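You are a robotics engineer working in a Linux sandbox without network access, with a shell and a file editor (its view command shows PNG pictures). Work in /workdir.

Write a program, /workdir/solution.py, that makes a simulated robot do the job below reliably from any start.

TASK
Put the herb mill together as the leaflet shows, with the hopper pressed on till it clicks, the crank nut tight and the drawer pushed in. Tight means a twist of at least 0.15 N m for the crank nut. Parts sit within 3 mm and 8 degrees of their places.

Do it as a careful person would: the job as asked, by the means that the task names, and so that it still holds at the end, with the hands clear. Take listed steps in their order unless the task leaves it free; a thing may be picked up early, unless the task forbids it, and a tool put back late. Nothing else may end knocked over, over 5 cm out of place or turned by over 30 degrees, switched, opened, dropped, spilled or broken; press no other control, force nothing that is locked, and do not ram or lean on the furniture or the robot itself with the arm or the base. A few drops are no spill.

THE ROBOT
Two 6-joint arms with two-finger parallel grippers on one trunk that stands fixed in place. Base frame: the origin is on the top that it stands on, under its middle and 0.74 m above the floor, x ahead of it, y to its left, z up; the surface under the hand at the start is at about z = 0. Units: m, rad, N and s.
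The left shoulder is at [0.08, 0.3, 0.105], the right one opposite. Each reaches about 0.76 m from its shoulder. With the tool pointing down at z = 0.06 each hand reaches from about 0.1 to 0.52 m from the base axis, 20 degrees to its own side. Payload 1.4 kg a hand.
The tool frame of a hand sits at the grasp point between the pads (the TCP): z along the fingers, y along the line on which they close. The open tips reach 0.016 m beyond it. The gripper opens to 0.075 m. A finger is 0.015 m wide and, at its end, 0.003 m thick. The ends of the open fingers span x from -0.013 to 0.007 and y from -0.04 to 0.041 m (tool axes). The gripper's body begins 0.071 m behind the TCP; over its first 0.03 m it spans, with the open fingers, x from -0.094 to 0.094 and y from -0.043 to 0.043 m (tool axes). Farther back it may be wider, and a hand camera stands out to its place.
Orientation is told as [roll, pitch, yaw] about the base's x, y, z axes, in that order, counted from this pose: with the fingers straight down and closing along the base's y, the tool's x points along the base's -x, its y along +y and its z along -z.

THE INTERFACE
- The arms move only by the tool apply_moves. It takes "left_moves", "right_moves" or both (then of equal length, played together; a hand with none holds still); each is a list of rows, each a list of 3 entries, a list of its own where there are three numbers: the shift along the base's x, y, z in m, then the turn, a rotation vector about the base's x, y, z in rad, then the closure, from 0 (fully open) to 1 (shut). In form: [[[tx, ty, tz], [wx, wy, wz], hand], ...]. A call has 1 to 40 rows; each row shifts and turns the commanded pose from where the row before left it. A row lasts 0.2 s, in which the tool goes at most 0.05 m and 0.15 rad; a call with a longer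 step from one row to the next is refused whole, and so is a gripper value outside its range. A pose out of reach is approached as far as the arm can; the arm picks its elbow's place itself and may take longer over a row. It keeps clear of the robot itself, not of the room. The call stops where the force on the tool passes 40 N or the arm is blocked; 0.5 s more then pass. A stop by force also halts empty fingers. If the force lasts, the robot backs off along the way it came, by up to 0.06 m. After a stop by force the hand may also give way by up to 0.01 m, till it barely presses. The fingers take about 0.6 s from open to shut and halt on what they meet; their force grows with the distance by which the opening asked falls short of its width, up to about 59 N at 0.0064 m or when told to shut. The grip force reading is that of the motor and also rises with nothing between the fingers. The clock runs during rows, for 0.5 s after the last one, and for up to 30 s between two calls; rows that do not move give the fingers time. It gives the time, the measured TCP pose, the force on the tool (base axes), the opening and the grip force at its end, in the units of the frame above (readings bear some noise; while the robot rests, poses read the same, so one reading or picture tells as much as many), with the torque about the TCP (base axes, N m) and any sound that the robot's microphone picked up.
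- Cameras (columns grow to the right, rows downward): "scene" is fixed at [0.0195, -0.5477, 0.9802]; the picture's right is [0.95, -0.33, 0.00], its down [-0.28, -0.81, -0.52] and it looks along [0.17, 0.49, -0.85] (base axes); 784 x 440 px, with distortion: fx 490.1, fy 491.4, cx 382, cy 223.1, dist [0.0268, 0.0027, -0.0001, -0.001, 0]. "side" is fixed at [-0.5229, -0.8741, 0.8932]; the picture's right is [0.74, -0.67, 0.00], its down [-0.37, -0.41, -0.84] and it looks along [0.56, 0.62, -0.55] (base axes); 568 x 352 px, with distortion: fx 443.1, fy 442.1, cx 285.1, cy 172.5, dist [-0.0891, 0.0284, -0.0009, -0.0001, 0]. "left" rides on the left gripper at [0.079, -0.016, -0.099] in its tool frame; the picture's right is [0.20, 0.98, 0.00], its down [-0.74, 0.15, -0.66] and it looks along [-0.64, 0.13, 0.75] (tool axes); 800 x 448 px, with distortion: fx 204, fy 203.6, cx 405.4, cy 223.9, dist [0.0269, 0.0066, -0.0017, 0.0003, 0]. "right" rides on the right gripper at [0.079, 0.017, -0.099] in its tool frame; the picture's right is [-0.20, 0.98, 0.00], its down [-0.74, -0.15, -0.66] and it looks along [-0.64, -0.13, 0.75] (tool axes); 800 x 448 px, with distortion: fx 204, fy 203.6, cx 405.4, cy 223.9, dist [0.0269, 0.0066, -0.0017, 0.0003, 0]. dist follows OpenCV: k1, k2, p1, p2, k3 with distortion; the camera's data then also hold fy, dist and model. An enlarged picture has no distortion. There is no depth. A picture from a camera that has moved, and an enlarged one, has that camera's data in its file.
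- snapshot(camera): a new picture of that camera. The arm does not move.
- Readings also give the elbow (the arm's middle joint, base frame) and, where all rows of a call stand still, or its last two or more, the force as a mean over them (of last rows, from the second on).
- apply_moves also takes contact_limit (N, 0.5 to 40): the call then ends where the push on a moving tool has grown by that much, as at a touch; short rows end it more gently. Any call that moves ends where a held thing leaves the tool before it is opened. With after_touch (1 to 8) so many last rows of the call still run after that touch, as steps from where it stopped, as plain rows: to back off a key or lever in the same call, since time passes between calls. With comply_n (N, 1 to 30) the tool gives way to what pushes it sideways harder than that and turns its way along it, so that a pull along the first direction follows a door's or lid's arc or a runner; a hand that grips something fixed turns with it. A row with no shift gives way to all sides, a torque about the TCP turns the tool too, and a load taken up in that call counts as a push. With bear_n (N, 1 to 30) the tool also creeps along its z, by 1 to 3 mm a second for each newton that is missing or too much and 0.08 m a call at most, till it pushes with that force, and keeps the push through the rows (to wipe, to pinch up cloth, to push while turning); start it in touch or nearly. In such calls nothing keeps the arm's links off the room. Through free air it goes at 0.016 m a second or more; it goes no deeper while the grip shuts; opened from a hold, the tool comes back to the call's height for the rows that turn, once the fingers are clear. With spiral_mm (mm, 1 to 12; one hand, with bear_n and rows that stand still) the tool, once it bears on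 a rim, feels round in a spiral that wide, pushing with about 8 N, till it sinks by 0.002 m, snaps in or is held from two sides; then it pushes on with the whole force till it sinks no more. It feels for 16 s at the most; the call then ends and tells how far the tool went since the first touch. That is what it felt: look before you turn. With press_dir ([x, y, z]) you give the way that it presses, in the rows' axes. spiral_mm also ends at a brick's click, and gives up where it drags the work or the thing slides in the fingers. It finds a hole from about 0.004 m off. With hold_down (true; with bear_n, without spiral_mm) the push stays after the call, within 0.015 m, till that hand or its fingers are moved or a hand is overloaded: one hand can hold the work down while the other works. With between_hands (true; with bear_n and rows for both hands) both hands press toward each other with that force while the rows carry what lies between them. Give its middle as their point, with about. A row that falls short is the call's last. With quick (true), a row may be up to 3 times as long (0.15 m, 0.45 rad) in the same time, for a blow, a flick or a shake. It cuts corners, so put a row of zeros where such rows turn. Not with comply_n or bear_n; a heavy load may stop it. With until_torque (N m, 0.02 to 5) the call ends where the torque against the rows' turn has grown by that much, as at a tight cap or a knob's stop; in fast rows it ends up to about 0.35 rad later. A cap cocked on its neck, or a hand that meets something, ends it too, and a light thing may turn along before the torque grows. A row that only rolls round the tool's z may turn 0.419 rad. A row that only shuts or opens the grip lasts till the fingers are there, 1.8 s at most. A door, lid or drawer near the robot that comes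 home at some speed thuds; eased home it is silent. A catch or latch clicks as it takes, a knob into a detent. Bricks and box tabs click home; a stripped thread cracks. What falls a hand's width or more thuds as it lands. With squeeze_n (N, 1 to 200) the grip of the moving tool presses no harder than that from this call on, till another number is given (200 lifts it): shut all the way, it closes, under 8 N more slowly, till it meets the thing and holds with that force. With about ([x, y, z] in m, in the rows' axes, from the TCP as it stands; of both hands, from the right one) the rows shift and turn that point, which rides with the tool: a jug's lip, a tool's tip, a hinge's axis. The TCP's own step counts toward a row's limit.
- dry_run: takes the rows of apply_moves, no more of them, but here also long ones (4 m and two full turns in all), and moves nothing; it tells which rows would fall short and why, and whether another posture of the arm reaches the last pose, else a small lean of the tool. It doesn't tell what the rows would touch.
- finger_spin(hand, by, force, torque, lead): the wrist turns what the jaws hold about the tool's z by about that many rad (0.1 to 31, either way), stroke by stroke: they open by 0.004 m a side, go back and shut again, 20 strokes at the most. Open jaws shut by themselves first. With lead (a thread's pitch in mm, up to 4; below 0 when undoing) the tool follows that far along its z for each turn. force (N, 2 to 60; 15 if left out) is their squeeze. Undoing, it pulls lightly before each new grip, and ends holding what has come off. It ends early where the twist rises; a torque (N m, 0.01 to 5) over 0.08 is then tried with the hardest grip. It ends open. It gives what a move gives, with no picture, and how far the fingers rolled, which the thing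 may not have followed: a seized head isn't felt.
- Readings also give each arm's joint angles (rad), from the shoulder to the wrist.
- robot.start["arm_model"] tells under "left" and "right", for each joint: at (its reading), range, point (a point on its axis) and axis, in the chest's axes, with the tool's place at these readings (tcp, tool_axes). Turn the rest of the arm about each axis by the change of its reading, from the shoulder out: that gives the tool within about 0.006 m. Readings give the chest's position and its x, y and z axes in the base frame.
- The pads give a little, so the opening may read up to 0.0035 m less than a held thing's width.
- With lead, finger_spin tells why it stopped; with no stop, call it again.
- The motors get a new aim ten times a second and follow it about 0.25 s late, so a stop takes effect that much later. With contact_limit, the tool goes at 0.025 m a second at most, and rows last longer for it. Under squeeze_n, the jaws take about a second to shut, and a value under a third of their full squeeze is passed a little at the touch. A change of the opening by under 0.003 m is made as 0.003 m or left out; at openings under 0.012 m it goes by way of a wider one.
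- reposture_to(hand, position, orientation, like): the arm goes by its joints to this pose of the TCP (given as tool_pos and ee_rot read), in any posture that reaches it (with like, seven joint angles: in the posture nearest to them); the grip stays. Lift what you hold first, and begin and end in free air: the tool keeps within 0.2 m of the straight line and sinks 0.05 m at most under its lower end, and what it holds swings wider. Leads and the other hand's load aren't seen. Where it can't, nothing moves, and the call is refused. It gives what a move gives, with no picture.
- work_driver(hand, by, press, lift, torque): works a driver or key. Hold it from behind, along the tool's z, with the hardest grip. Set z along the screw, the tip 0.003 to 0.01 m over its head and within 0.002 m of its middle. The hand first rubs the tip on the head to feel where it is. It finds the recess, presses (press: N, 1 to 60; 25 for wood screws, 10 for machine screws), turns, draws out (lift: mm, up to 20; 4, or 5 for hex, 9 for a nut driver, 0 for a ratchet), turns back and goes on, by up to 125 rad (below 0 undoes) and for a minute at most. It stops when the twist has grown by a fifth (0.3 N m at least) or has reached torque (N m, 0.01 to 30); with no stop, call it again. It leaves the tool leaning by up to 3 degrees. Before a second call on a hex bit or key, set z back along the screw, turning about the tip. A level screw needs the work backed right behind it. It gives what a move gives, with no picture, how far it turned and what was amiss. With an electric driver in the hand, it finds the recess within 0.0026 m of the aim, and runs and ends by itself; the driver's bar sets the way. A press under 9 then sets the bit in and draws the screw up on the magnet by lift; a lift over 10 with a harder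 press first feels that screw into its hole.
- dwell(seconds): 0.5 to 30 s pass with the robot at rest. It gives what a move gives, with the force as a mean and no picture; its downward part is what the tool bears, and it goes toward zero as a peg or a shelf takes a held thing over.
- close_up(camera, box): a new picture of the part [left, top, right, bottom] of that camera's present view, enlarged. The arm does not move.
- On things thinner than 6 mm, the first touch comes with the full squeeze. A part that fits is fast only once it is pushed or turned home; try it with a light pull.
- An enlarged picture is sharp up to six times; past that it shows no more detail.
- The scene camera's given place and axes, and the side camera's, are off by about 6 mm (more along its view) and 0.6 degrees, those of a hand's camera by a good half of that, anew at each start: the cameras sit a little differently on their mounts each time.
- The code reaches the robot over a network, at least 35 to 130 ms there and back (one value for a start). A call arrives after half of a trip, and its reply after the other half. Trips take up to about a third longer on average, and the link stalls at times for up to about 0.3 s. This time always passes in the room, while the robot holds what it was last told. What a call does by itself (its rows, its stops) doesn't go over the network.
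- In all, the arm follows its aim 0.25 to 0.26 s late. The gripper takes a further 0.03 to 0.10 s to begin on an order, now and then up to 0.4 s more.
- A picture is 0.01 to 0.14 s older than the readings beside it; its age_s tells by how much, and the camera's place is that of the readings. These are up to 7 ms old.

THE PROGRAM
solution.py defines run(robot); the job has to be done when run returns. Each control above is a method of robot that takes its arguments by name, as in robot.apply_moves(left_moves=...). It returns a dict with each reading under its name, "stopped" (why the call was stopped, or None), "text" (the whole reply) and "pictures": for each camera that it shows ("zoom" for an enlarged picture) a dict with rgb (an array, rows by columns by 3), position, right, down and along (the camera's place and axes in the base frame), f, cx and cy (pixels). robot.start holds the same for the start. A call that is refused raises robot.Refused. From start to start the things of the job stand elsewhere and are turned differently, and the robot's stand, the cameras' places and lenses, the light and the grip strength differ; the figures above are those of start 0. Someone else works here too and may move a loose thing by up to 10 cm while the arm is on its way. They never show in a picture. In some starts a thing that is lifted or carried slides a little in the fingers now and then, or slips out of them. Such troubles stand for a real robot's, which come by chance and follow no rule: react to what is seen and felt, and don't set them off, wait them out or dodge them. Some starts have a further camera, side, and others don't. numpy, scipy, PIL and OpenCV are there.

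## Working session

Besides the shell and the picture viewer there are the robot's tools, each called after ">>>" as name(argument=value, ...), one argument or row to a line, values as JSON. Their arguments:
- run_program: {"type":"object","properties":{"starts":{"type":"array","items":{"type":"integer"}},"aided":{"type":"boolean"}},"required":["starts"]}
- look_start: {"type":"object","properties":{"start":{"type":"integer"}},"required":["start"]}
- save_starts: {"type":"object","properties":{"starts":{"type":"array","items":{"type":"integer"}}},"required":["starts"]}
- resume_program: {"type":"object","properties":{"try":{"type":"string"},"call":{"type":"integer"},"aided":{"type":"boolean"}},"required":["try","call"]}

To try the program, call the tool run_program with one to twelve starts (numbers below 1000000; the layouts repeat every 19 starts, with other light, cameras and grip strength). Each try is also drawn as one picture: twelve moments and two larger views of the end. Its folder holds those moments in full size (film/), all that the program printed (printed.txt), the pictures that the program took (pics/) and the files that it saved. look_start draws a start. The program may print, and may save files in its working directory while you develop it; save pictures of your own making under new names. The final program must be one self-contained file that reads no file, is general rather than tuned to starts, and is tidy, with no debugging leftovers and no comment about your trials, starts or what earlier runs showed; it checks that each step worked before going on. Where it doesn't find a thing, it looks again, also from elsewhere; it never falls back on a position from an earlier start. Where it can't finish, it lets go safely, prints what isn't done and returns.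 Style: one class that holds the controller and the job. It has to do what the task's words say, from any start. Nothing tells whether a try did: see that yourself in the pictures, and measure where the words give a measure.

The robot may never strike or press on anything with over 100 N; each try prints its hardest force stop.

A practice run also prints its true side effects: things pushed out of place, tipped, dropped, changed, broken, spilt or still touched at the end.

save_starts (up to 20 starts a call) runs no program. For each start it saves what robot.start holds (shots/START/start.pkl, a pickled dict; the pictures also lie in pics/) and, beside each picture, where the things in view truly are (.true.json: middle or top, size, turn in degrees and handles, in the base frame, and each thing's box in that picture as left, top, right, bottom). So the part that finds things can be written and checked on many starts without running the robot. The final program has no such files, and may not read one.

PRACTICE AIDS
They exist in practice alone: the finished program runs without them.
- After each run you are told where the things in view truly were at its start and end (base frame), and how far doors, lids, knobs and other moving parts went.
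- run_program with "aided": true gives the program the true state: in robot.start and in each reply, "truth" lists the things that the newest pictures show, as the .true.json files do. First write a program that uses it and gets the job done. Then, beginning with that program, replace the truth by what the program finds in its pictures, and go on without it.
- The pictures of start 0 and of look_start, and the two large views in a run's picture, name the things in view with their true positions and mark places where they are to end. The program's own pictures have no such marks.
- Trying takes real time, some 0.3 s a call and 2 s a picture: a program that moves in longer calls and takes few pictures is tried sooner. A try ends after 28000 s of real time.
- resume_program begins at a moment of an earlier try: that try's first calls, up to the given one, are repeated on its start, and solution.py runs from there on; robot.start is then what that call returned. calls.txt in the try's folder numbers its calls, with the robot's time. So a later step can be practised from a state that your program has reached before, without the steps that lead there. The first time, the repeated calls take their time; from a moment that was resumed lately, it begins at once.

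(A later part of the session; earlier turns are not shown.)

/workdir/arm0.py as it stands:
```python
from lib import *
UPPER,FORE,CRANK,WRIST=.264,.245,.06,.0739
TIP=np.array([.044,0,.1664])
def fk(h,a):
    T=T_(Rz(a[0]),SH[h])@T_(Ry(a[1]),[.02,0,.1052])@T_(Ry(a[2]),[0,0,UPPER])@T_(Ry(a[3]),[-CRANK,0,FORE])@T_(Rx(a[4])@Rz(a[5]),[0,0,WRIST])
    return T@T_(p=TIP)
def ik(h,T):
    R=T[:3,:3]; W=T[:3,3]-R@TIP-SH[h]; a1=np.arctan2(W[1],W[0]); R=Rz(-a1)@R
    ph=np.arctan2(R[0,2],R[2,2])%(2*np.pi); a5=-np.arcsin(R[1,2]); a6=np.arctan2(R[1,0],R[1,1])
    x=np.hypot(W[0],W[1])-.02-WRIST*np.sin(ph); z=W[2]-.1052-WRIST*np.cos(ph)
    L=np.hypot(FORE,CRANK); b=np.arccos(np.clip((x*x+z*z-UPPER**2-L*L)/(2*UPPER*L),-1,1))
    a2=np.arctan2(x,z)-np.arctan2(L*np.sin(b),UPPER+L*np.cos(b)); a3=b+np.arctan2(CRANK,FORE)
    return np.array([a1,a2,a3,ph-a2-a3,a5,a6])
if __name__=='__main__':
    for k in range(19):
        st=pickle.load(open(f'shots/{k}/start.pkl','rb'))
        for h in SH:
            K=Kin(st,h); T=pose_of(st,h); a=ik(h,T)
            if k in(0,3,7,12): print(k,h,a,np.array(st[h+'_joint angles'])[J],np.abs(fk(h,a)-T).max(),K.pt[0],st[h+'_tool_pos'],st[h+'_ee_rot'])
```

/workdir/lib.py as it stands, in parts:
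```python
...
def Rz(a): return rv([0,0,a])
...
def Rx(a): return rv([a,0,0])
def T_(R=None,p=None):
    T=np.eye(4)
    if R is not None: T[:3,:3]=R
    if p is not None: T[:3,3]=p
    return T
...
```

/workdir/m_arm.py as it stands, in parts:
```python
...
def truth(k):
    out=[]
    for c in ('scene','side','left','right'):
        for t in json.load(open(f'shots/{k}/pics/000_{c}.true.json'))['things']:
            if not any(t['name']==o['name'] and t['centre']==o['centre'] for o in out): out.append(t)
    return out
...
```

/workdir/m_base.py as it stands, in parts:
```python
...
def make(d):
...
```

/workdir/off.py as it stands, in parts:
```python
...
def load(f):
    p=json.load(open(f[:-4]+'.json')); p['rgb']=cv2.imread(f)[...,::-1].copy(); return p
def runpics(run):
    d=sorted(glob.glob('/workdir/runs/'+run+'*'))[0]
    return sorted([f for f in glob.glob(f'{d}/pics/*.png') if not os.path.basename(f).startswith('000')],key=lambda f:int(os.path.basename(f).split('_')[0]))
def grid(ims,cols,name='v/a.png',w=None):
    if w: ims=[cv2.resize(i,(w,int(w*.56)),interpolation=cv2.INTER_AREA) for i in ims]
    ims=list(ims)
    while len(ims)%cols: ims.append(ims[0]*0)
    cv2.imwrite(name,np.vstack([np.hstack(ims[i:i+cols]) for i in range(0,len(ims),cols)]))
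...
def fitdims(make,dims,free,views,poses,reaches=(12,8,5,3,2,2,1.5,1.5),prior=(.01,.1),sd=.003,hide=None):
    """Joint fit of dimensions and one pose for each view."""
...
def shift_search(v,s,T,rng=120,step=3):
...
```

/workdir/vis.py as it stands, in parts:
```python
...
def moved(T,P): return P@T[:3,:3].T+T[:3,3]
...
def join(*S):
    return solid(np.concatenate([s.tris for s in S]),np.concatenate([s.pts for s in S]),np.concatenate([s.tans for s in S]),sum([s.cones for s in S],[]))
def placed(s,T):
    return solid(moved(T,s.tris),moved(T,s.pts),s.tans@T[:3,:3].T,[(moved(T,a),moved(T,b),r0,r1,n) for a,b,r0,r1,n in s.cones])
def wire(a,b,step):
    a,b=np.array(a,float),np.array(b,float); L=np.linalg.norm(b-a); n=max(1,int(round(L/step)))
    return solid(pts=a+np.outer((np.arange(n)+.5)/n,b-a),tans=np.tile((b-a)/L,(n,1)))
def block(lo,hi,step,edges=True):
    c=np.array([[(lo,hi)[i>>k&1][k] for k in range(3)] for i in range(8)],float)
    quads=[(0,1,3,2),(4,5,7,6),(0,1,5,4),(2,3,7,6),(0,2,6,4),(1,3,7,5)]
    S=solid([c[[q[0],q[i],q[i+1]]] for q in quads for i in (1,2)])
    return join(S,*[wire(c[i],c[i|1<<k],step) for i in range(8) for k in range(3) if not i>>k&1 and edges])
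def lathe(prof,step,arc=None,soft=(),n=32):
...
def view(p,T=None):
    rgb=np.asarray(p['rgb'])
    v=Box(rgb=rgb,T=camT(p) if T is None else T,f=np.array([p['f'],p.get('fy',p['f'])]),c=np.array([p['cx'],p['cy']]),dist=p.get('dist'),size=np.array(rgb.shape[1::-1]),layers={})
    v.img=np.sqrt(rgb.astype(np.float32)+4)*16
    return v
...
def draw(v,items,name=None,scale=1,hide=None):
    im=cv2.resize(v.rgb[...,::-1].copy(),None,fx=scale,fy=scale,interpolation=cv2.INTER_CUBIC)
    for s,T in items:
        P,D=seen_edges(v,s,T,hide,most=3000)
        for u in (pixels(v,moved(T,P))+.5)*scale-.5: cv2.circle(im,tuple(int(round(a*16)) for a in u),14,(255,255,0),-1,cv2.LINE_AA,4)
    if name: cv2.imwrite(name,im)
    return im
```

```bash
cd /workdir
python3 - <<'E'
from arm0 import *
for k in (0,8):
    L=pickle.load(open(f'runs/008_start{k}/log.pkl','rb'))
    print('a',L[0][1])
    q0=L[1][2]
    for i,(h,c,m,j,t,F) in enumerate(L[:61]):
        if k==0 or i<32: print(i,np.round((c-L[1][1])[0]*1000).astype(int),'lag',np.round((c-m)*1000).astype(int),'q',np.round((m-q0)*1000).astype(int))
E
```

```text
a [ 0.6037  0.1638  1.4672  1.1606 -0.     -0.    ]
0 -50 lag [  5 -20  15 -19   9  -8] q [-53  -9 -52 -17 -48 -28]
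1 0 lag [ 2 20 12 14 11 14] q [0 0 0 0 0 0]
2 0 lag [ 3 20 12 13  7 12] q [-1  0  1  1  3  2]
3 0 lag [ 3 20 11 14  7 12] q [-1  0  2  1  3  2]
4 2 lag [ 4 21 13 15  7 11] q [0 1 2 2 6 5]
5 4 lag [ 7 23 10 16 11 11] q [0 2 6 2 4 7]
6 5 lag [ 6 23  3 17  9 10] q [ 1  3 14  2  6  9]
7 6 lag [ 7 23  3 19 10  8] q [ 1  3 15  1  7 11]
8 7 lag [ 5 17  5 15  9  8] q [ 5 10 15  6  9 13]
9 4 lag [ 2 14  2 11  6  6] q [ 4 10 14  7  8 12]
10 1 lag [ 2 10  1  7  6  4] q [ 1 12 12  9  6 11]
11 -2 lag [-2  7 -2  3  0 -1] q [ 2 12 12 10  8 12]
12 -5 lag [-1  7 -8  2  0 -2] q [-1  9 15  7  6 11]
13 -8 lag [ -4   3 -10  -1  -4  -6] q [-2  9 14  7  6 12]
14 -11 lag [ -7   0 -12  -5  -7  -9] q [-2  9 13  8  6 12]
15 -14 lag [ -5  -3 -15  -8  -7 -10] q [-7 10 13  8  4 10]
16 -17 lag [ -8  -5 -18  -9 -12 -11] q [-7  9 13  6  6  7]
17 -20 lag [ -9  -9 -20  -9 -14 -10] q [-9  9 12  3  5  3]
18 -23 lag [ -6 -12 -19 -12 -15 -12] q [-14   9   9   3   3   3]
19 -26 lag [-10 -14 -19 -12 -16 -12] q [-14   8   5   1   0   0]
20 -29 lag [ -9 -16 -18  -8 -15 -10] q [-18   8   1  -7  -3  -5]
21 -32 lag [ -8 -19 -15 -11 -12  -9] q [-22   8  -5  -6  -9 -10]
22 -35 lag [ -8 -21 -18  -8 -13 -11] q [-24   7  -5 -13 -11 -10]
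23 -38 lag [ -7 -22 -21  -9 -13 -11] q [-29   5  -5 -15 -14 -14]
24 -41 lag [ -9 -22 -17 -13 -15 -10] q [-29   2 -12 -14 -15 -17]
25 -44 lag [-10 -25 -19 -14 -15  -9] q [-31   2 -13 -16 -18 -21]
26 -47 lag [ -6 -23 -23 -14 -13 -12] q [-39  -4 -12 -19 -23 -21]
27 -50 lag [ -9 -20 -24 -10 -16 -13] q [-38 -10 -14 -26 -23 -23]
28 -53 lag [-11 -23 -23 -11 -17 -12] q [-40  -9 -18 -28 -25 -27]
29 -56 lag [ -9 -25 -16 -13 -14  -8] q [-45 -11 -28 -28 -31 -34]
30 -59 lag [ -8 -27 -19 -15 -15 -11] q [-49 -12 -28 -30 -33 -34]
31 -109 lag [ -7 -20 -18 -17 -17 -10] q [-100  -69  -79  -77  -81  -86]
32 -109 lag [ -5 -20 -19 -12 -12  -9] q [-102  -69  -78  -82  -86  -87]
33 -109 lag [ -5 -20 -17 -13 -12  -9] q [-102  -69  -79  -82  -86  -87]
34 -111 lag [ -7 -22 -18 -16 -13 -10] q [-102  -68  -80  -81  -87  -88]
35 -113 lag [ -5 -20 -21 -14 -11  -9] q [-106  -73  -80  -85  -91  -91]
36 -114 lag [ -5 -20 -20 -14 -12  -9] q [-106  -73  -81  -86  -91  -91]
37 -115 lag [ -6 -20 -19 -13 -12  -9] q [-107  -75  -84  -88  -92  -92]
38 -116 lag [ -7 -20 -18 -14 -12  -8] q [-106  -75  -86  -88  -94  -94]
39 -113 lag [ -6 -16 -15  -9 -12  -7] q [-105  -76  -86  -90  -90  -92]
40 -110 lag [ -3 -13 -12  -6  -9  -5] q [-104  -76  -86  -90  -90  -92]
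41 -107 lag [  1 -11  -9  -3  -2   2] q [-105  -76  -86  -90  -94  -95]
42 -104 lag [-1 -8 -5  0 -2  3] q [-101  -75  -87  -90  -91  -93]
43 -101 lag [ 2 -5 -2  3  1  6] q [-101  -76  -87  -90  -91  -94]
44 -98 lag [ 4 -4  3  4  3  8] q [-100  -74  -88  -88  -91  -92]
45 -95 lag [8 0 4 8 8 9] q [-100  -75  -87  -89  -92  -91]
46 -92 lag [ 8  4  5 12  9 10] q [-98 -75 -85 -90 -91 -89]
47 -89 lag [10  7  8 12 11 10] q [-96 -76 -84 -87 -90 -85]
48 -86 lag [ 7 10  9 12  8  7] q [-91 -76 -83 -84 -83 -80]
49 -83 lag [ 9 12  4 14 10  9] q [-90 -75 -75 -82 -82 -78]
50 -80 lag [ 6 15  5 16  6  7] q [-84 -75 -73 -82 -75 -73]
51 -77 lag [10 17 10 17 12 11] q [-85 -74 -75 -80 -79 -74]
52 -74 lag [ 9 18 11 16  9  8] q [-80 -71 -73 -76 -72 -68]
53 -71 lag [10 16 15 15 13 11] q [-78 -66 -73 -72 -73 -69]
54 -68 lag [11 20 10 18 13 11] q [-76 -68 -66 -72 -70 -65]
55 -65 lag [ 9 18 12 18 13  9] q [-72 -63 -64 -68 -67 -61]
56 -62 lag [ 5 18  6 18  7  8] q [-64 -60 -56 -66 -58 -56]
57 -59 lag [ 6 20  8 16  7  8] q [-63 -59 -54 -61 -55 -53]
58 -56 lag [ 7 14 12 15 11  8] q [-61 -50 -56 -57 -56 -50]
59 -53 lag [ 4 17 10 17  5  5] q [-55 -50 -51 -56 -48 -44]
60 -50 lag [ 7 18 11 18  7  8] q [-54 -48 -48 -54 -47 -45]
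a [-0.3321 -0.0117  1.6568  1.1465 -0.     -0.    ]
0 -50 lag [ -9 -17  18 -23 -14  15] q [-31 -13 -62  -8 -20 -45]
1 0 lag [ 9 20  7 18 16 19] q [0 0 0 0 0 0]
2 0 lag [ 9 18  6 16 13 14] q [1 2 0 2 3 5]
3 0 lag [ 9 18  6 17 13 14] q [1 2 1 2 3 6]
4 2 lag [10 18  8 16 15 15] q [1 4 1 5 3 6]
5 4 lag [ 8 18 11 13 12 14] q [ 5  6  0  9  8 10]
6 5 lag [ 8 18 11 14 12 13] q [ 6  7  0 10  9 11]
7 6 lag [ 9 18 11 15 13 12] q [ 6  8  2  9  9 13]
8 7 lag [10 16 13 14 14 13] q [ 7 11  1 12  9 13]
9 4 lag [ 7 12  9  9 11 10] q [ 7 12  1 13  9 14]
10 1 lag [3 7 8 5 6 6] q [ 7 14  0 15 11 14]
11 -2 lag [1 7 2 5 5 4] q [ 6 11  3 11  9 13]
12 -5 lag [-1  4  0  2  2  0] q [ 5 11  2 12  9 14]
13 -8 lag [-3  1 -4 -1 -1 -2] q [ 4 11  2 12  9 13]
14 -11 lag [-3 -2 -6 -5 -1 -3] q [ 1 11  1 12  7 11]
15 -14 lag [-7 -5 -8 -9 -7 -9] q [ 2 11  1 13  9 14]
16 -17 lag [ -8  -8 -11 -11  -8 -10] q [ 1 11  0 13  7 13]
17 -20 lag [-11 -10 -13 -13 -11 -13] q [ 0 10  0 11  7 12]
18 -23 lag [-11 -14 -15 -13 -14 -17] q [-2 11 -2  8  8 14]
19 -26 lag [-13 -16 -18 -12 -16 -17] q [-4 10 -2  5  6 10]
20 -29 lag [-11 -20 -18 -15 -14 -18] q [-8 11 -4  4  2  8]
21 -32 lag [-11 -18 -19 -10 -12 -18] q [-12   6  -6  -4  -4   5]
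22 -35 lag [-12 -21 -14 -14 -17 -18] q [-14   6 -14  -2  -2   2]
23 -38 lag [ -8 -23 -18 -16 -12 -15] q [-21   5 -13  -4 -10  -4]
24 -41 lag [-11 -27 -13 -19 -14 -18] q [-20   6 -22  -4 -10  -3]
25 -44 lag [-11 -21 -17 -16 -13 -18] q [-23  -3 -20  -9 -15  -6]
26 -47 lag [ -7 -23 -18 -17 -11 -15] q [-30  -4 -22 -11 -20 -13]
27 -50 lag [-10 -23 -14 -18 -15 -19] q [-30  -7 -29 -13 -19 -11]
28 -53 lag [-13 -23 -16 -18 -17 -21] q [-30 -10 -31 -16 -19 -13]
29 -56 lag [ -6 -16 -19 -12 -13 -17] q [-41 -20 -30 -25 -27 -19]
30 -59 lag [ -8 -18 -14 -15 -13 -16] q [-41 -21 -38 -26 -29 -24]
31 -109 lag [ -6 -15 -21 -19 -17 -18] q [-93 -74 -81 -71 -76 -71]
```

```bash
cd /workdir && python3 - <<'E'
from arm0 import *
L=pickle.load(open(f'runs/008_start0/log.pkl','rb'))
can=lambda h,j:(j-[0,0,0,0,np.pi/2,0])*([1,1,1,1,1,1] if h=='right' else [-1,1,1,1,-1,-1])
j0=can('right',L[1][3]); P0=fk('right',L[8][2])
for i,(h,c,m,j,t,F) in enumerate(L[:31]):
    j=can(h,j)
    print(i,np.round((c-L[1][1])[0]*1000).astype(int),'j',np.round((j-j0)*1000).astype(int),'m-j',np.round((m-j)*1000,1),np.round((fk(h,m)-P0)[:3,3]*1000,1),np.round((fk(h,j)-fk(h,m))[:3,3]*1000,1))
for k in (0,8):
    L=pickle.load(open(f'runs/008_start{k}/log.pkl','rb')); h=L[0][0]
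    C=np.array([l[1] for l in L]); M=np.array([can(h,l[3]) for l in L]); d=np.diff(M,axis=0); lag=(C-M)[1:]
    print('m-j sd',np.std([l[2]-can(h,l[3]) for l in L],0))
    for j in range(6):
        up=(d[:,j]>.02); dn=(d[:,j]<-.02)
        print(k,j,'up %.1f %.1f (%d) dn %.1f %.1f'%(lag[up,j].mean()*1e3,lag[up,j].std()*1e3,up.sum(),lag[dn,j].mean()*1e3,lag[dn,j].std()*1e3), 'corr with size',np.corrcoef(np.abs(d[up,j]),lag[up,j])[0,1].round(2),np.corrcoef(np.abs(d[dn,j]),lag[dn,j])[0,1].round(2))
E
```

```text
0 -50 j [-52  -9 -52 -16 -47 -28] m-j [-0.1 -0.9  0.7 -0.3 -0.3 -0.5] [22.   1.3 24.8] [ 0.1  0.1 -0.1]
1 0 j [0 0 0 0 0 0] m-j [ 0.5 -0.6  1.   0.4  1.  -0.6] [3.8 2.1 7. ] [0.3 0.2 0.1]
2 0 j [0 0 2 1 5 1] m-j [-0.6 -0.1 -0.5  0.6 -0.6  0.3] [4.  1.2 6.7] [-0.   0.1 -0.1]
3 0 j [0 0 2 1 5 1] m-j [-0.6 -0.7  0.7  0.1 -0.6  0.2] [3.9 1.1 6.6] [ 0.1  0.2 -0. ]
4 2 j [0 0 2 1 7 3] m-j [ 0.3  0.7  0.5  1.  -0.   1. ] [3.8 1.  6.2] [0.3 0.1 0.4]
5 4 j [0 1 6 3 5 5] m-j [ 0.2  0.1  0.9 -0.7  0.2  1. ] [2.8 0.7 4.9] [ 0.1 -0.1  0.3]
6 5 j [ 2  1 14  3  7  8] m-j [-0.4  1.1  0.8 -0.5  0.4  0.4] [ 1.3 -0.2  2.5] [-0.1  0.2  0.5]
7 6 j [ 2  3 14  3  9 12] m-j [-0.1 -0.1  1.8 -1.1 -1.1 -1.3] [ 1.2 -0.1  2. ] [ 0.2 -0.   0.4]
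8 7 j [ 3 10 14  8  9 12] m-j [ 2.  -0.7  1.5 -1.2  0.6 -0.1] [0. 0. 0.] [ 0.4 -0.4  0.2]
9 4 j [ 3 10 14  8  9 12] m-j [ 1.6 -0.2  0.9 -0.1  0.4 -0.6] [ 0.  -0.2  0. ] [ 0.4 -0.2  0.2]
10 1 j [ 2 10 14  8  7 10] m-j [-0.6  1.1 -0.7  1.1  0.1  0.4] [ 0.5 -0.7  0. ] [-0.1  0.2  0.2]
11 -2 j [ 2  8 14  8  7 10] m-j [ 0.6  2.9 -1.3  2.   2.4  1.5] [ 0.4 -0.7  0.2] [-0.   0.2  0.6]
12 -5 j [-2  8 14  8  7 10] m-j [ 1.2 -0.   2.4 -0.9  0.2  0.1] [ 0.7 -1.5  0.2] [ 0.5 -0.1  0.6]
13 -8 j [-2  8 14  8  7 10] m-j [ 0.6  0.5  1.4 -0.3  0.5  1.5] [ 0.9 -1.6  0.3] [ 0.3 -0.   0.5]
14 -11 j [-2  8 14  8  7 10] m-j [0.4 0.8 0.1 0.6 0.4 1.3] [ 1.  -1.6  0.5] [ 0.2 -0.   0.3]
15 -14 j [-5  8 14  8  5 10] m-j [-1.6  1.2  0.   0.1  0.  -0.6] [ 1.9 -2.6  0.4] [-0.3  0.4  0.4]
16 -17 j [-7  8 13  7  5  7] m-j [ 0.7  0.   1.  -0.7  1.6 -0.4] [ 2.4 -2.6  0.8] [0.  0.1 0.3]
17 -20 j [-9  8 13  5  5  3] m-j [ 0.8  0.5  0.1 -1.5  0.8 -0.2] [ 3.5 -2.6  0.9] [-0.2 -0.3  0.2]
18 -23 j [-14   8  11   3   5   3] m-j [ 0.1  0.6 -1.4  0.9 -1.2 -0.9] [ 5.  -3.5  1.8] [ 0.  -0.2 -0.2]
19 -26 j [-14   8   6   3   2   0] m-j [ 0.3 -0.4  0.3 -2.  -0.6 -0.7] [ 5.9 -2.4  3. ] [-0.2 -0.4 -0.1]
20 -29 j [-17   7   0  -6  -3  -7] m-j [-0.1 -0.   1.7 -0.1  0.6  1. ] [ 8.5 -1.4  4.5] [0.2 0.3 0.5]
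21 -32 j [-21   7  -5  -4  -9 -11] m-j [-0.6  0.2  1.1 -2.1  0.6  0.5] [ 9.9 -1.3  5.9] [-0.4  0.1  0.3]
22 -35 j [-24   7  -5 -11 -10 -11] m-j [ 0.  -1.   1.5 -1.3 -0.3  0.1] [11.3 -0.9  6.3] [ 0.1 -0.   0.1]
23 -38 j [-28   5  -5 -13 -12 -14] m-j [-0.4 -0.8  1.1 -1.3 -1.1 -0.2] [12.4 -1.6  7. ] [-0. -0.  0.]
24 -41 j [-28   1 -12 -14 -14 -18] m-j [-1.   0.1  0.7  0.2  0.2  0.3] [13.6 -1.  10. ] [-0.   0.4  0.2]
25 -44 j [-31   0 -12 -16 -16 -21] m-j [ 0.   1.1  0.1  0.7 -0.9 -0.5] [14.2 -1.  10.2] [ 0.2 -0.   0.4]
26 -47 j [-38  -4 -12 -18 -21 -21] m-j [-0.  -0.2  1.1 -0.1 -0.8 -0.6] [15.3 -2.2 11.7] [0.2 0.  0.2]
27 -50 j [-38  -9 -15 -25 -22 -25] m-j [ 0.  -1.6  2.3 -0.9 -0.1  1.4] [16.9 -1.1 14.5] [0.3 0.1 0.1]
28 -53 j [-40 -11 -17 -27 -26 -28] m-j [ 0.7  1.   0.1 -0.4  1.7  0.2] [18.1 -0.6 15.5] [-0.1 -0.   0.3]
29 -56 j [-45 -11 -27 -27 -31 -35] m-j [ 0.4 -0.4  0.  -1.   0.5  0.3] [20.5 -0.3 18.8] [-0.1 -0.2 -0.2]
30 -59 j [-49 -12 -29 -28 -33 -35] m-j [ 0.3 -0.4  2.2 -1.3  0.5  0.1] [21.3 -1.1 19.1] [0.1 0.1 0.5]
m-j sd [0.0008 0.0009 0.0011 0.001  0.001  0.001 ]
0 0 up 2.0 3.6 (64) dn -11.4 3.9 corr with size -0.23 -0.09
0 1 up 14.5 3.9 (67) dn -11.0 6.1 corr with size 0.3 0.34
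0 2 up 10.9 4.3 (65) dn -27.4 4.5 corr with size 0.17 0.02
0 3 up 20.9 4.8 (46) dn -15.8 5.0 corr with size 0.29 -0.36
0 4 up 12.0 4.1 (51) dn -19.6 3.9 corr with size -0.06 0.21
0 5 up 12.0 5.7 (55) dn -23.0 5.8 corr with size 0.57 -0.55
m-j sd [0.0009 0.0009 0.001  0.0009 0.0011 0.001 ]
8 0 up 9.0 2.7 (63) dn -8.3 3.0 corr with size -0.1 0.12
8 1 up 12.2 4.0 (59) dn -15.8 4.5 corr with size 0.38 0.15
8 2 up 17.9 3.7 (62) dn -16.5 4.3 corr with size 0.11 -0.15
8 3 up 14.3 4.0 (54) dn -22.4 4.4 corr with size 0.33 -0.26
8 4 up 18.7 5.7 (47) dn -15.0 4.5 corr with size 0.06 -0.09
8 5 up 22.3 4.4 (50) dn -20.8 5.3 corr with size 0.74 -0.7
```

```bash
cd /workdir
cat > shapes1.py <<'E'
from vis import *
from shapes0 import *
RING=dict(ro=.0235,H=.024,ri=.0195,c=.0005,lx=.03,ly=.0035,lz=.009,l0=0.,rb=.0165)
def ring(d,st=.001):
    return join(lathe([(d['ro'],0),(d['ro'],d['H']-d['c']),(d['ro']-d['c'],d['H']),(d['ri'],d['H']),(d['rb'],0)],st,soft=(2,)),
      block([d['ro'],-d['ly'],d['l0']],[d['lx'],d['ly'],d['lz']],st),block([-d['lx'],-d['ly'],d['l0']],[-d['ro'],d['ly'],d['lz']],st))
SPINDLE=dict(rp=.004,z1=.012,rc=.015,z2=.014,rt=.0075,z3=.035,rs=.006,z4=.088,sq=.0037,z5=.099,rth=.003,z6=.111,re=.002,H=.113)
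def spindle(d,st=.001):
    return join(lathe([(0,0),(d['rp'],0),(d['rp'],d['z1']),(d['rc'],d['z1']),(d['rc'],d['z2']),(d['rt'],d['z3']),(d['rs'],d['z3']),(d['rs'],d['z4']),(0,d['z4'])],st),
      block([-d['sq'],-d['sq'],d['z4']],[d['sq'],d['sq'],d['z5']],st),lathe([(d['rth'],d['z5']),(d['rth'],d['z6']),(d['re'],d['H']),(0,d['H'])],st,soft=(1,)))
HOPPER=dict(rb=.035,z1=.024,ro=.045,z2=.052,H=.06,ri=.042,rh=.0115,rj=.0085,zh=.052,zl=.04,rn=.025,zn=.026)
def hopper(d,st=.0015):
    return join(lathe([(d['rb'],0),(d['rb'],d['z1']),(d['ro'],d['z2']),(d['ro'],d['H']),(d['ri'],d['H']),(d['ri'],d['z2']),(d['rn'],d['zn'])],st,soft=(1,2,5),n=48),
      lathe([(d['rh'],d['zl']),(d['rh'],d['zh']),(d['rj'],d['zh']),(d['rj'],d['zl'])],st))
BUSH=dict(rs=.008,z1=.008,ro=.0115,H=.019,ri=.0063,c=.0006)
def bush(d,st=.0007):
    c=d['c'];return lathe([(d['ri']+c,0),(d['rs']-c,0),(d['rs'],c),(d['rs'],d['z1']),(d['ro']-c,d['z1']),(d['ro'],d['z1']+c),(d['ro'],d['H']-c),(d['ro']-c,d['H']),(d['ri']+c,d['H']),(d['ri'],d['H']-c),(d['ri'],c),(d['ri']+c,0)],st,soft=(0,1,4,7,8,11))
LID=dict(rl=.041,z1=.005,ro=.045,z2=.008,z3=.008,rb=.0125,H=.021,ri=.0065)
def lid(d,st=.0015):
    return lathe([(d['rl'],0),(d['rl'],d['z1']),(d['ro'],d['z1']),(d['ro'],d['z2']),(d['rb'],d['z3']),(d['rb'],d['H']),(d['ri'],d['H']),(d['ri'],0)],st,n=48)
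CRANK=dict(w=.0115,h=.01,s=.004,aw=.006,a0=0.,a1=.005,L=.084,kx=.0775,kr=.009,k0=.005,k1=.029,H=.034,kt=.005,kb=.008)
def crank(d,st=.0012):
    w,s,h=d['w'],d['s'],d['h']
    return join(block([-w,-w,0],[w,w,h],st),*[wire(moved(T_(Rz(i*np.pi/2)),np.array([s,-s,h])),moved(T_(Rz(i*np.pi/2)),np.array([s,s,h])),st/2) for i in range(4)],block([w,-d['aw'],d['a0']],[d['L'],d['aw'],d['a1']],st),
      placed(lathe([(d['kb'],d['a1']),(d['kr'],.018),(d['kr'],d['k1']),(d['kt'],d['H']),(0,d['H'])],st,soft=(1,2,3)),T_(p=[d['kx'],0,0])))
NUT=dict(rf=.009,z1=.003,ro=.0126,H=.014,ri=.003)
def nut(d,st=.0007):
    return lathe([(0,0),(d['rf'],0),(d['rf'],d['z1']),(d['ro'],d['z1']),(d['ro'],d['H']),(d['ri'],d['H']),(d['ri'],0)],st)
DRAWER=dict(w=.035,h=.031,back=.0565,t=.004,f1=-.031,f0=-.040,fw=.042,H=.038,fz=0.,z0=0.,kz=.019,kr=.009,k1=-.046,k0=-.0565,nr=.006,fl=.004)
def drawer(d,st=.002):
    w,h,b,t,f1,z0,fl=d['w'],d['h'],d['back'],d['t'],d['f1'],d['z0'],d['fl']
    S=[block([-w,f1,z0],[-w+t,b,h],st,False),block([w-t,f1,z0],[w,b,h],st,False),block([-w,b-t,z0],[w,b,h],st,False),block([-w,f1,z0],[w,b,fl],st,False),block([-d['fw'],d['f0'],d['fz']],[d['fw'],f1,d['H']],st)]
    for x,y,zs in ((w,b,(z0,h)),(w-t,b-t,(fl,h))):
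        for z in zs: S+=[wire((-x,f1,z),(-x,y,z),st),wire((x,f1,z),(x,y,z),st),wire((-x,y,z),(x,y,z),st)]
        S+=[wire((s*x,y,zs[0]),(s*x,y,zs[1]),st) for s in (1,-1)]
    S.append(placed(lathe([(d['nr'],-d['f0']),(d['nr'],-d['k1']),(d['kr'],-d['k1']),(d['kr'],-d['k0']),(0,-d['k0'])],st/2),T_(Rx(np.pi/2),[0,0,d['kz']])))
    return join(*S)
E
cat > m_parts.py <<'E'
from off import *
import shapes1 as S, sys
from m_arm import truth
def tpose(k,name,org):
    t=[t for t in truth(k) if t['name']==name][0]
    return T_(Rz(np.radians(t['yaw'])),t['centre'])@T_(p=org),t
P=dict(ring=('ring burr',[0,0,-.012],[('004_start0',0,19),('004_start0',0,20),('006_start14',14,6),('006_start14',14,8)],'ri c lx ly lz H rb'),
 bush=('bearing bush',[0,0,-.0095],[('004_start0',0,7),('004_start0',0,8),('006_start14',14,10),('006_start5',5,2),('006_start5',5,4)],'rs z1 H ri c'),
 lid=('hopper lid',[0,0,-.0105],[('004_start0',0,3),('004_start0',0,4),('006_start14',14,12),('006_start16',16,10)],'rl z1 z2 z3 rb H ri'),
 nut=('crank nut',[0,0,-.007],[('004_start0',0,5),('004_start0',0,6),('006_start16',16,6),('006_start16',16,8)],'rf z1 ri'),
 hopper=('mill hopper',[0,0,-.03],[('004_start0',0,16),('004_start0',0,17),('006_start16',16,12),('006_start16',16,14)],'rb z1 z2 H ri rh rj zh zl rn zn'),
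 crank=('mill crank',[-.0375,0,-.017],[('006_start14',14,14),('006_start5',5,6),('006_start5',5,8),('006_start5',5,10),('006_start16',16,2),('006_start16',16,4)],'w h s aw a0 a1 L kr k1 H kt kb'),
 drawer=('mill drawer',[0,0,-.019],[('004_start0',0,14),('004_start0',0,15),('006_start5',5,12),('006_start5',5,14),('006_start5',5,16),('006_start16',16,16),('006_start16',16,18)],'w h t f1 f0 H fz z0 kz kr k1 k0 nr fl'),
 spindle=('burr spindle',[0,0,-.0565],[('004_start0',0,18),('006_start5',5,18),('006_start5',5,19),('006_start5',5,20)],'rt z3 rs z4 sq z5 rth re'))
if __name__=='__main__':
    n=sys.argv[1]; name,org,pics,free=P[n]; make=getattr(S,n); d=getattr(S,n.upper()); V=[];Ts=[]
    for run,k,i in pics:
        v=view(load(runpics(run)[i-1])); T,t=tpose(k,name,org)
        if n=='bush' and k==5: T=T@T_(Rx(np.pi),[0,0,.019])
        V.append(v); Ts.append(shift_search(v,make(d),T,rng=160,step=4))
    Ts=fitdims(make,d,[],V,Ts,reaches=(24,16,12,8))[1]
    d,Ts=fitdims(make,d,free.split(),V,Ts,reaches=(16,12,8,6,4,3,2,2))
    grid([draw(v,[(make(d),T)]) for v,T in zip(V,Ts)],2 if len(V)<5 else 3,w=640 if len(V)<5 else 520,name=f'v/{n}.png')
E
for n in ring bush lid nut hopper crank drawer spindle; do echo $n; python3 m_parts.py $n | tail -2; done
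```

```text
ring
match ['0.71', '0.68', '0.69', '0.62']
{'ri': 18.83, 'c': 0.07, 'lx': 30.0, 'ly': 3.74, 'lz': 9.59, 'H': 24.03, 'rb': 16.23}
bush
match ['0.85', '0.77', '0.67', '0.82', '0.86']
{'rs': 8.28, 'z1': 7.36, 'H': 18.69, 'ri': 5.83, 'c': 0.91}
lid
match ['0.90', '0.82', '0.55', '0.89']
{'rl': 45.0, 'z1': 0.01, 'z2': 0.01, 'z3': 3.02, 'rb': 12.99, 'H': 13.12, 'ri': 6.61}
nut
match ['0.67', '0.57', '0.50', '0.46']
{'rf': 7.19, 'z1': 5.46, 'ri': 3.09}
hopper
match ['0.80', '0.64', '0.70', '0.63']
{'rb': 33.36, 'z1': 25.89, 'z2': 51.19, 'H': 60.2, 'ri': 41.56, 'rh': 13.19, 'rj': 8.99, 'zh': 46.69, 'zl': 46.69, 'rn': 28.46, 'zn': 18.81}
crank
match ['0.60', '0.69', '0.88', '0.87', '0.57', '0.77']
{'w': 11.1, 'h': 12.66, 's': 3.88, 'aw': 7.93, 'a0': 2.55, 'a1': 2.56, 'L': 89.16, 'kr': 11.55, 'k1': 32.77, 'H': 36.54, 'kt': 7.52, 'kb': 5.83}
drawer
match ['0.77', '0.76', '0.66', '0.78', '0.70', '0.63', '0.72']
{'w': 35.2, 'h': 31.85, 't': 3.87, 'f1': -30.74, 'f0': -38.51, 'H': 37.02, 'fz': 0.18, 'z0': 0.09, 'kz': 18.81, 'kr': 10.23, 'k1': -44.66, 'k0': -56.91, 'nr': 6.71, 'fl': 4.05}
spindle
match ['0.46', '0.72', '0.35', '0.53']
{'rt': 7.66, 'z3': 32.24, 'rs': 5.75, 'z4': 87.41, 'sq': 3.58, 'z5': 98.8, 'rth': 1.99, 're': 1.57}
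```

```bash
cd /workdir && python3 - <<'E'
import cv2,numpy as np
a=[cv2.imread(f'v/{n}.png') for n in ('ring','lid','nut')]
cv2.imwrite('v/a.png',np.vstack([x[:,:] for x in a])[:, :])
print(np.vstack(a).shape)
E
```

```text
(2148, 1280, 3)
```

View /workdir/v/a.png

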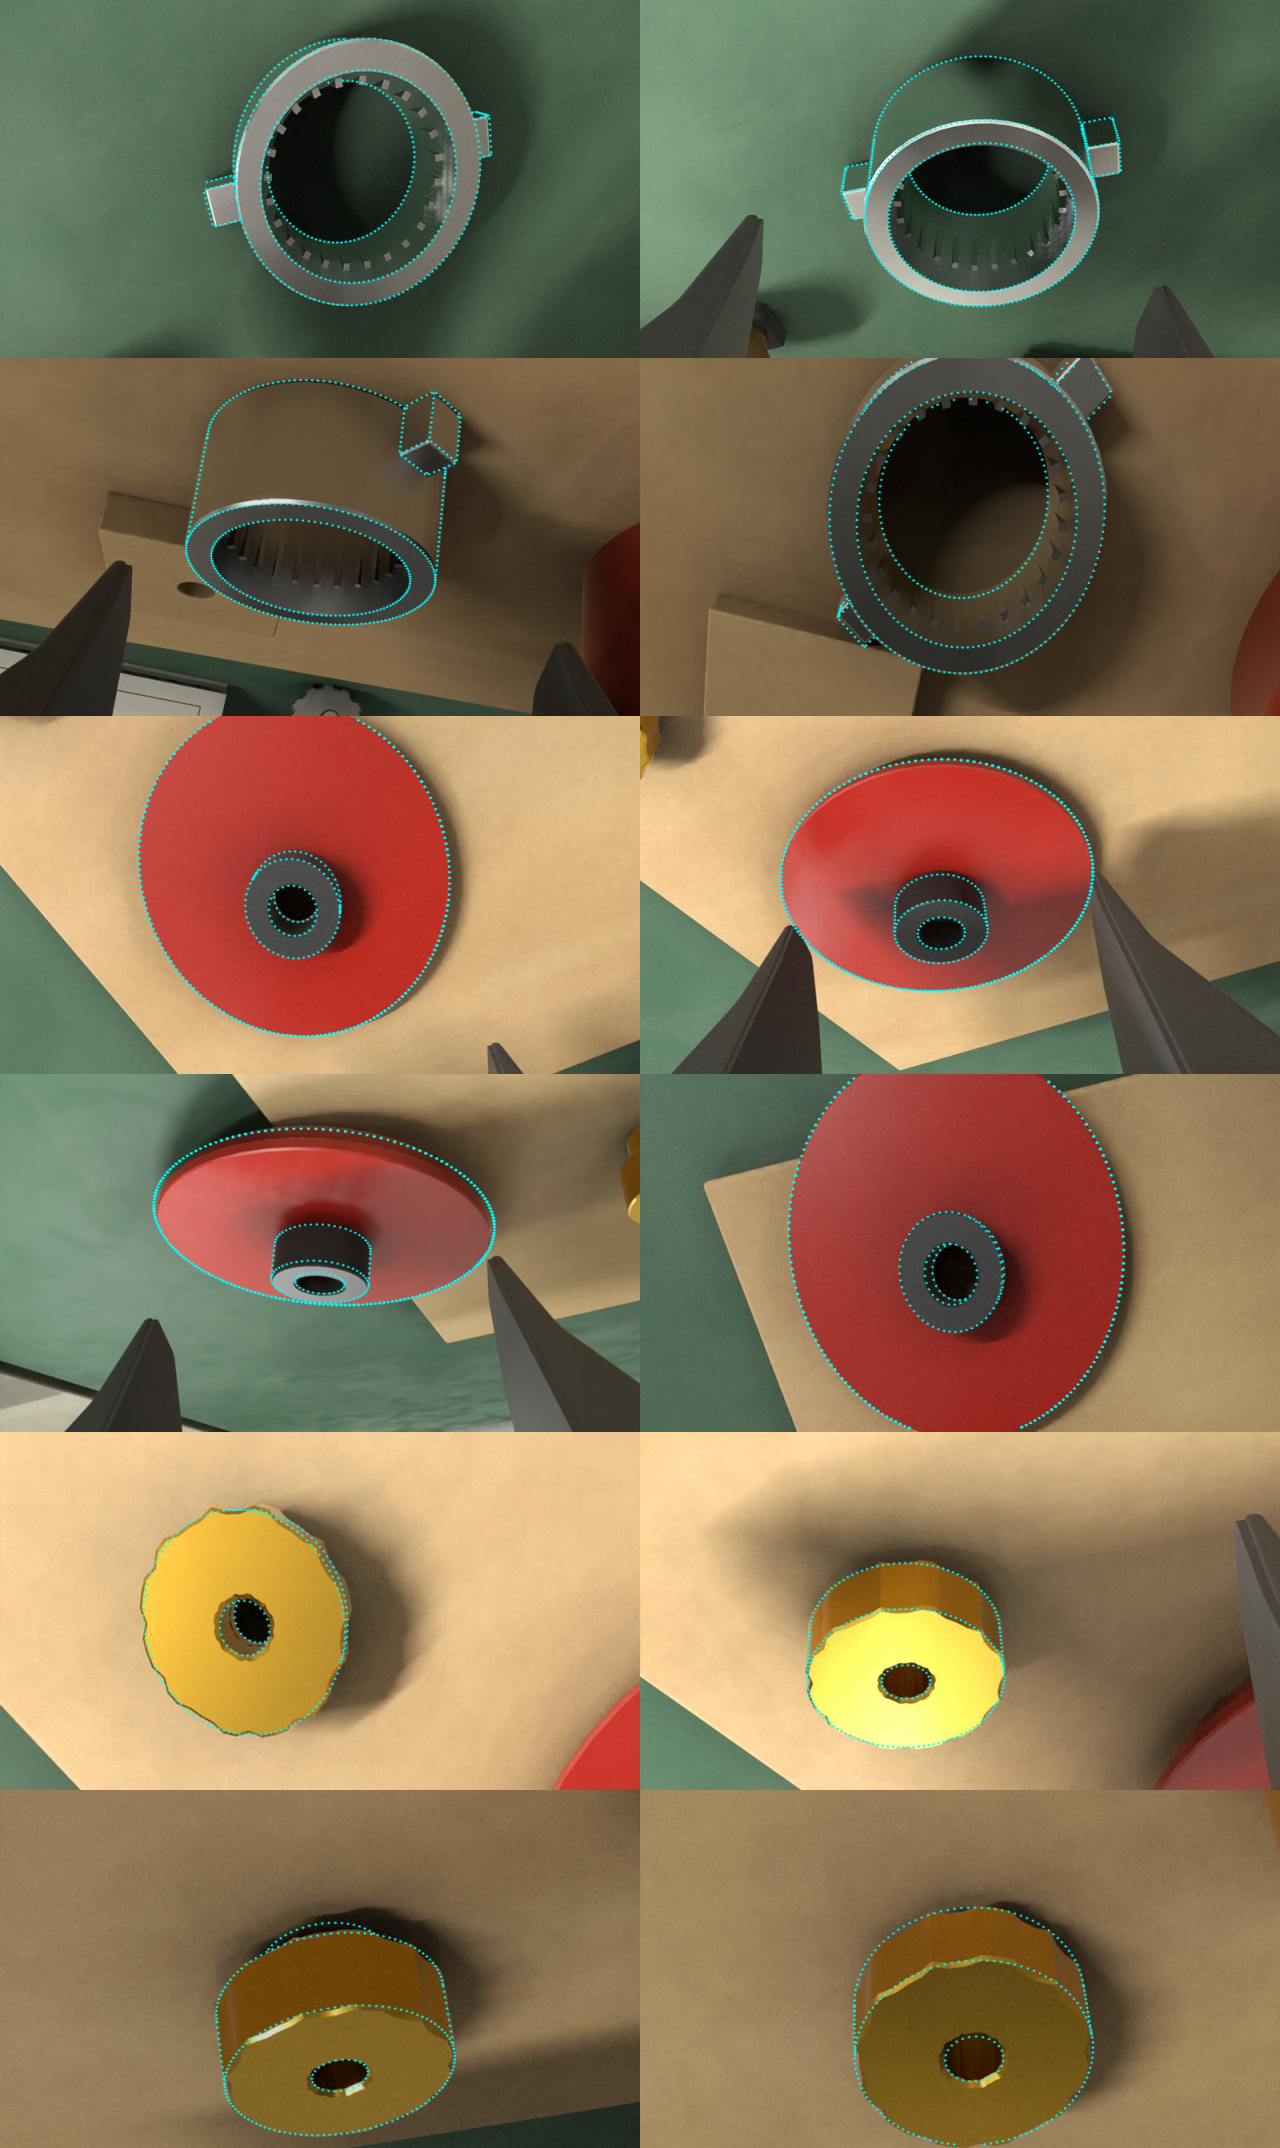

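```bash
cd /workdir && python3 - <<'E'
import cv2,numpy as np
a=[cv2.imread(f'v/{n}.png') for n in ('hopper','spindle','crank')]
a=[cv2.resize(x,(1280,int(x.shape[0]*1280/x.shape[1])),interpolation=cv2.INTER_AREA) for x in a]
cv2.imwrite('v/a.png',np.vstack(a))
E
```

```text
(no output)
```

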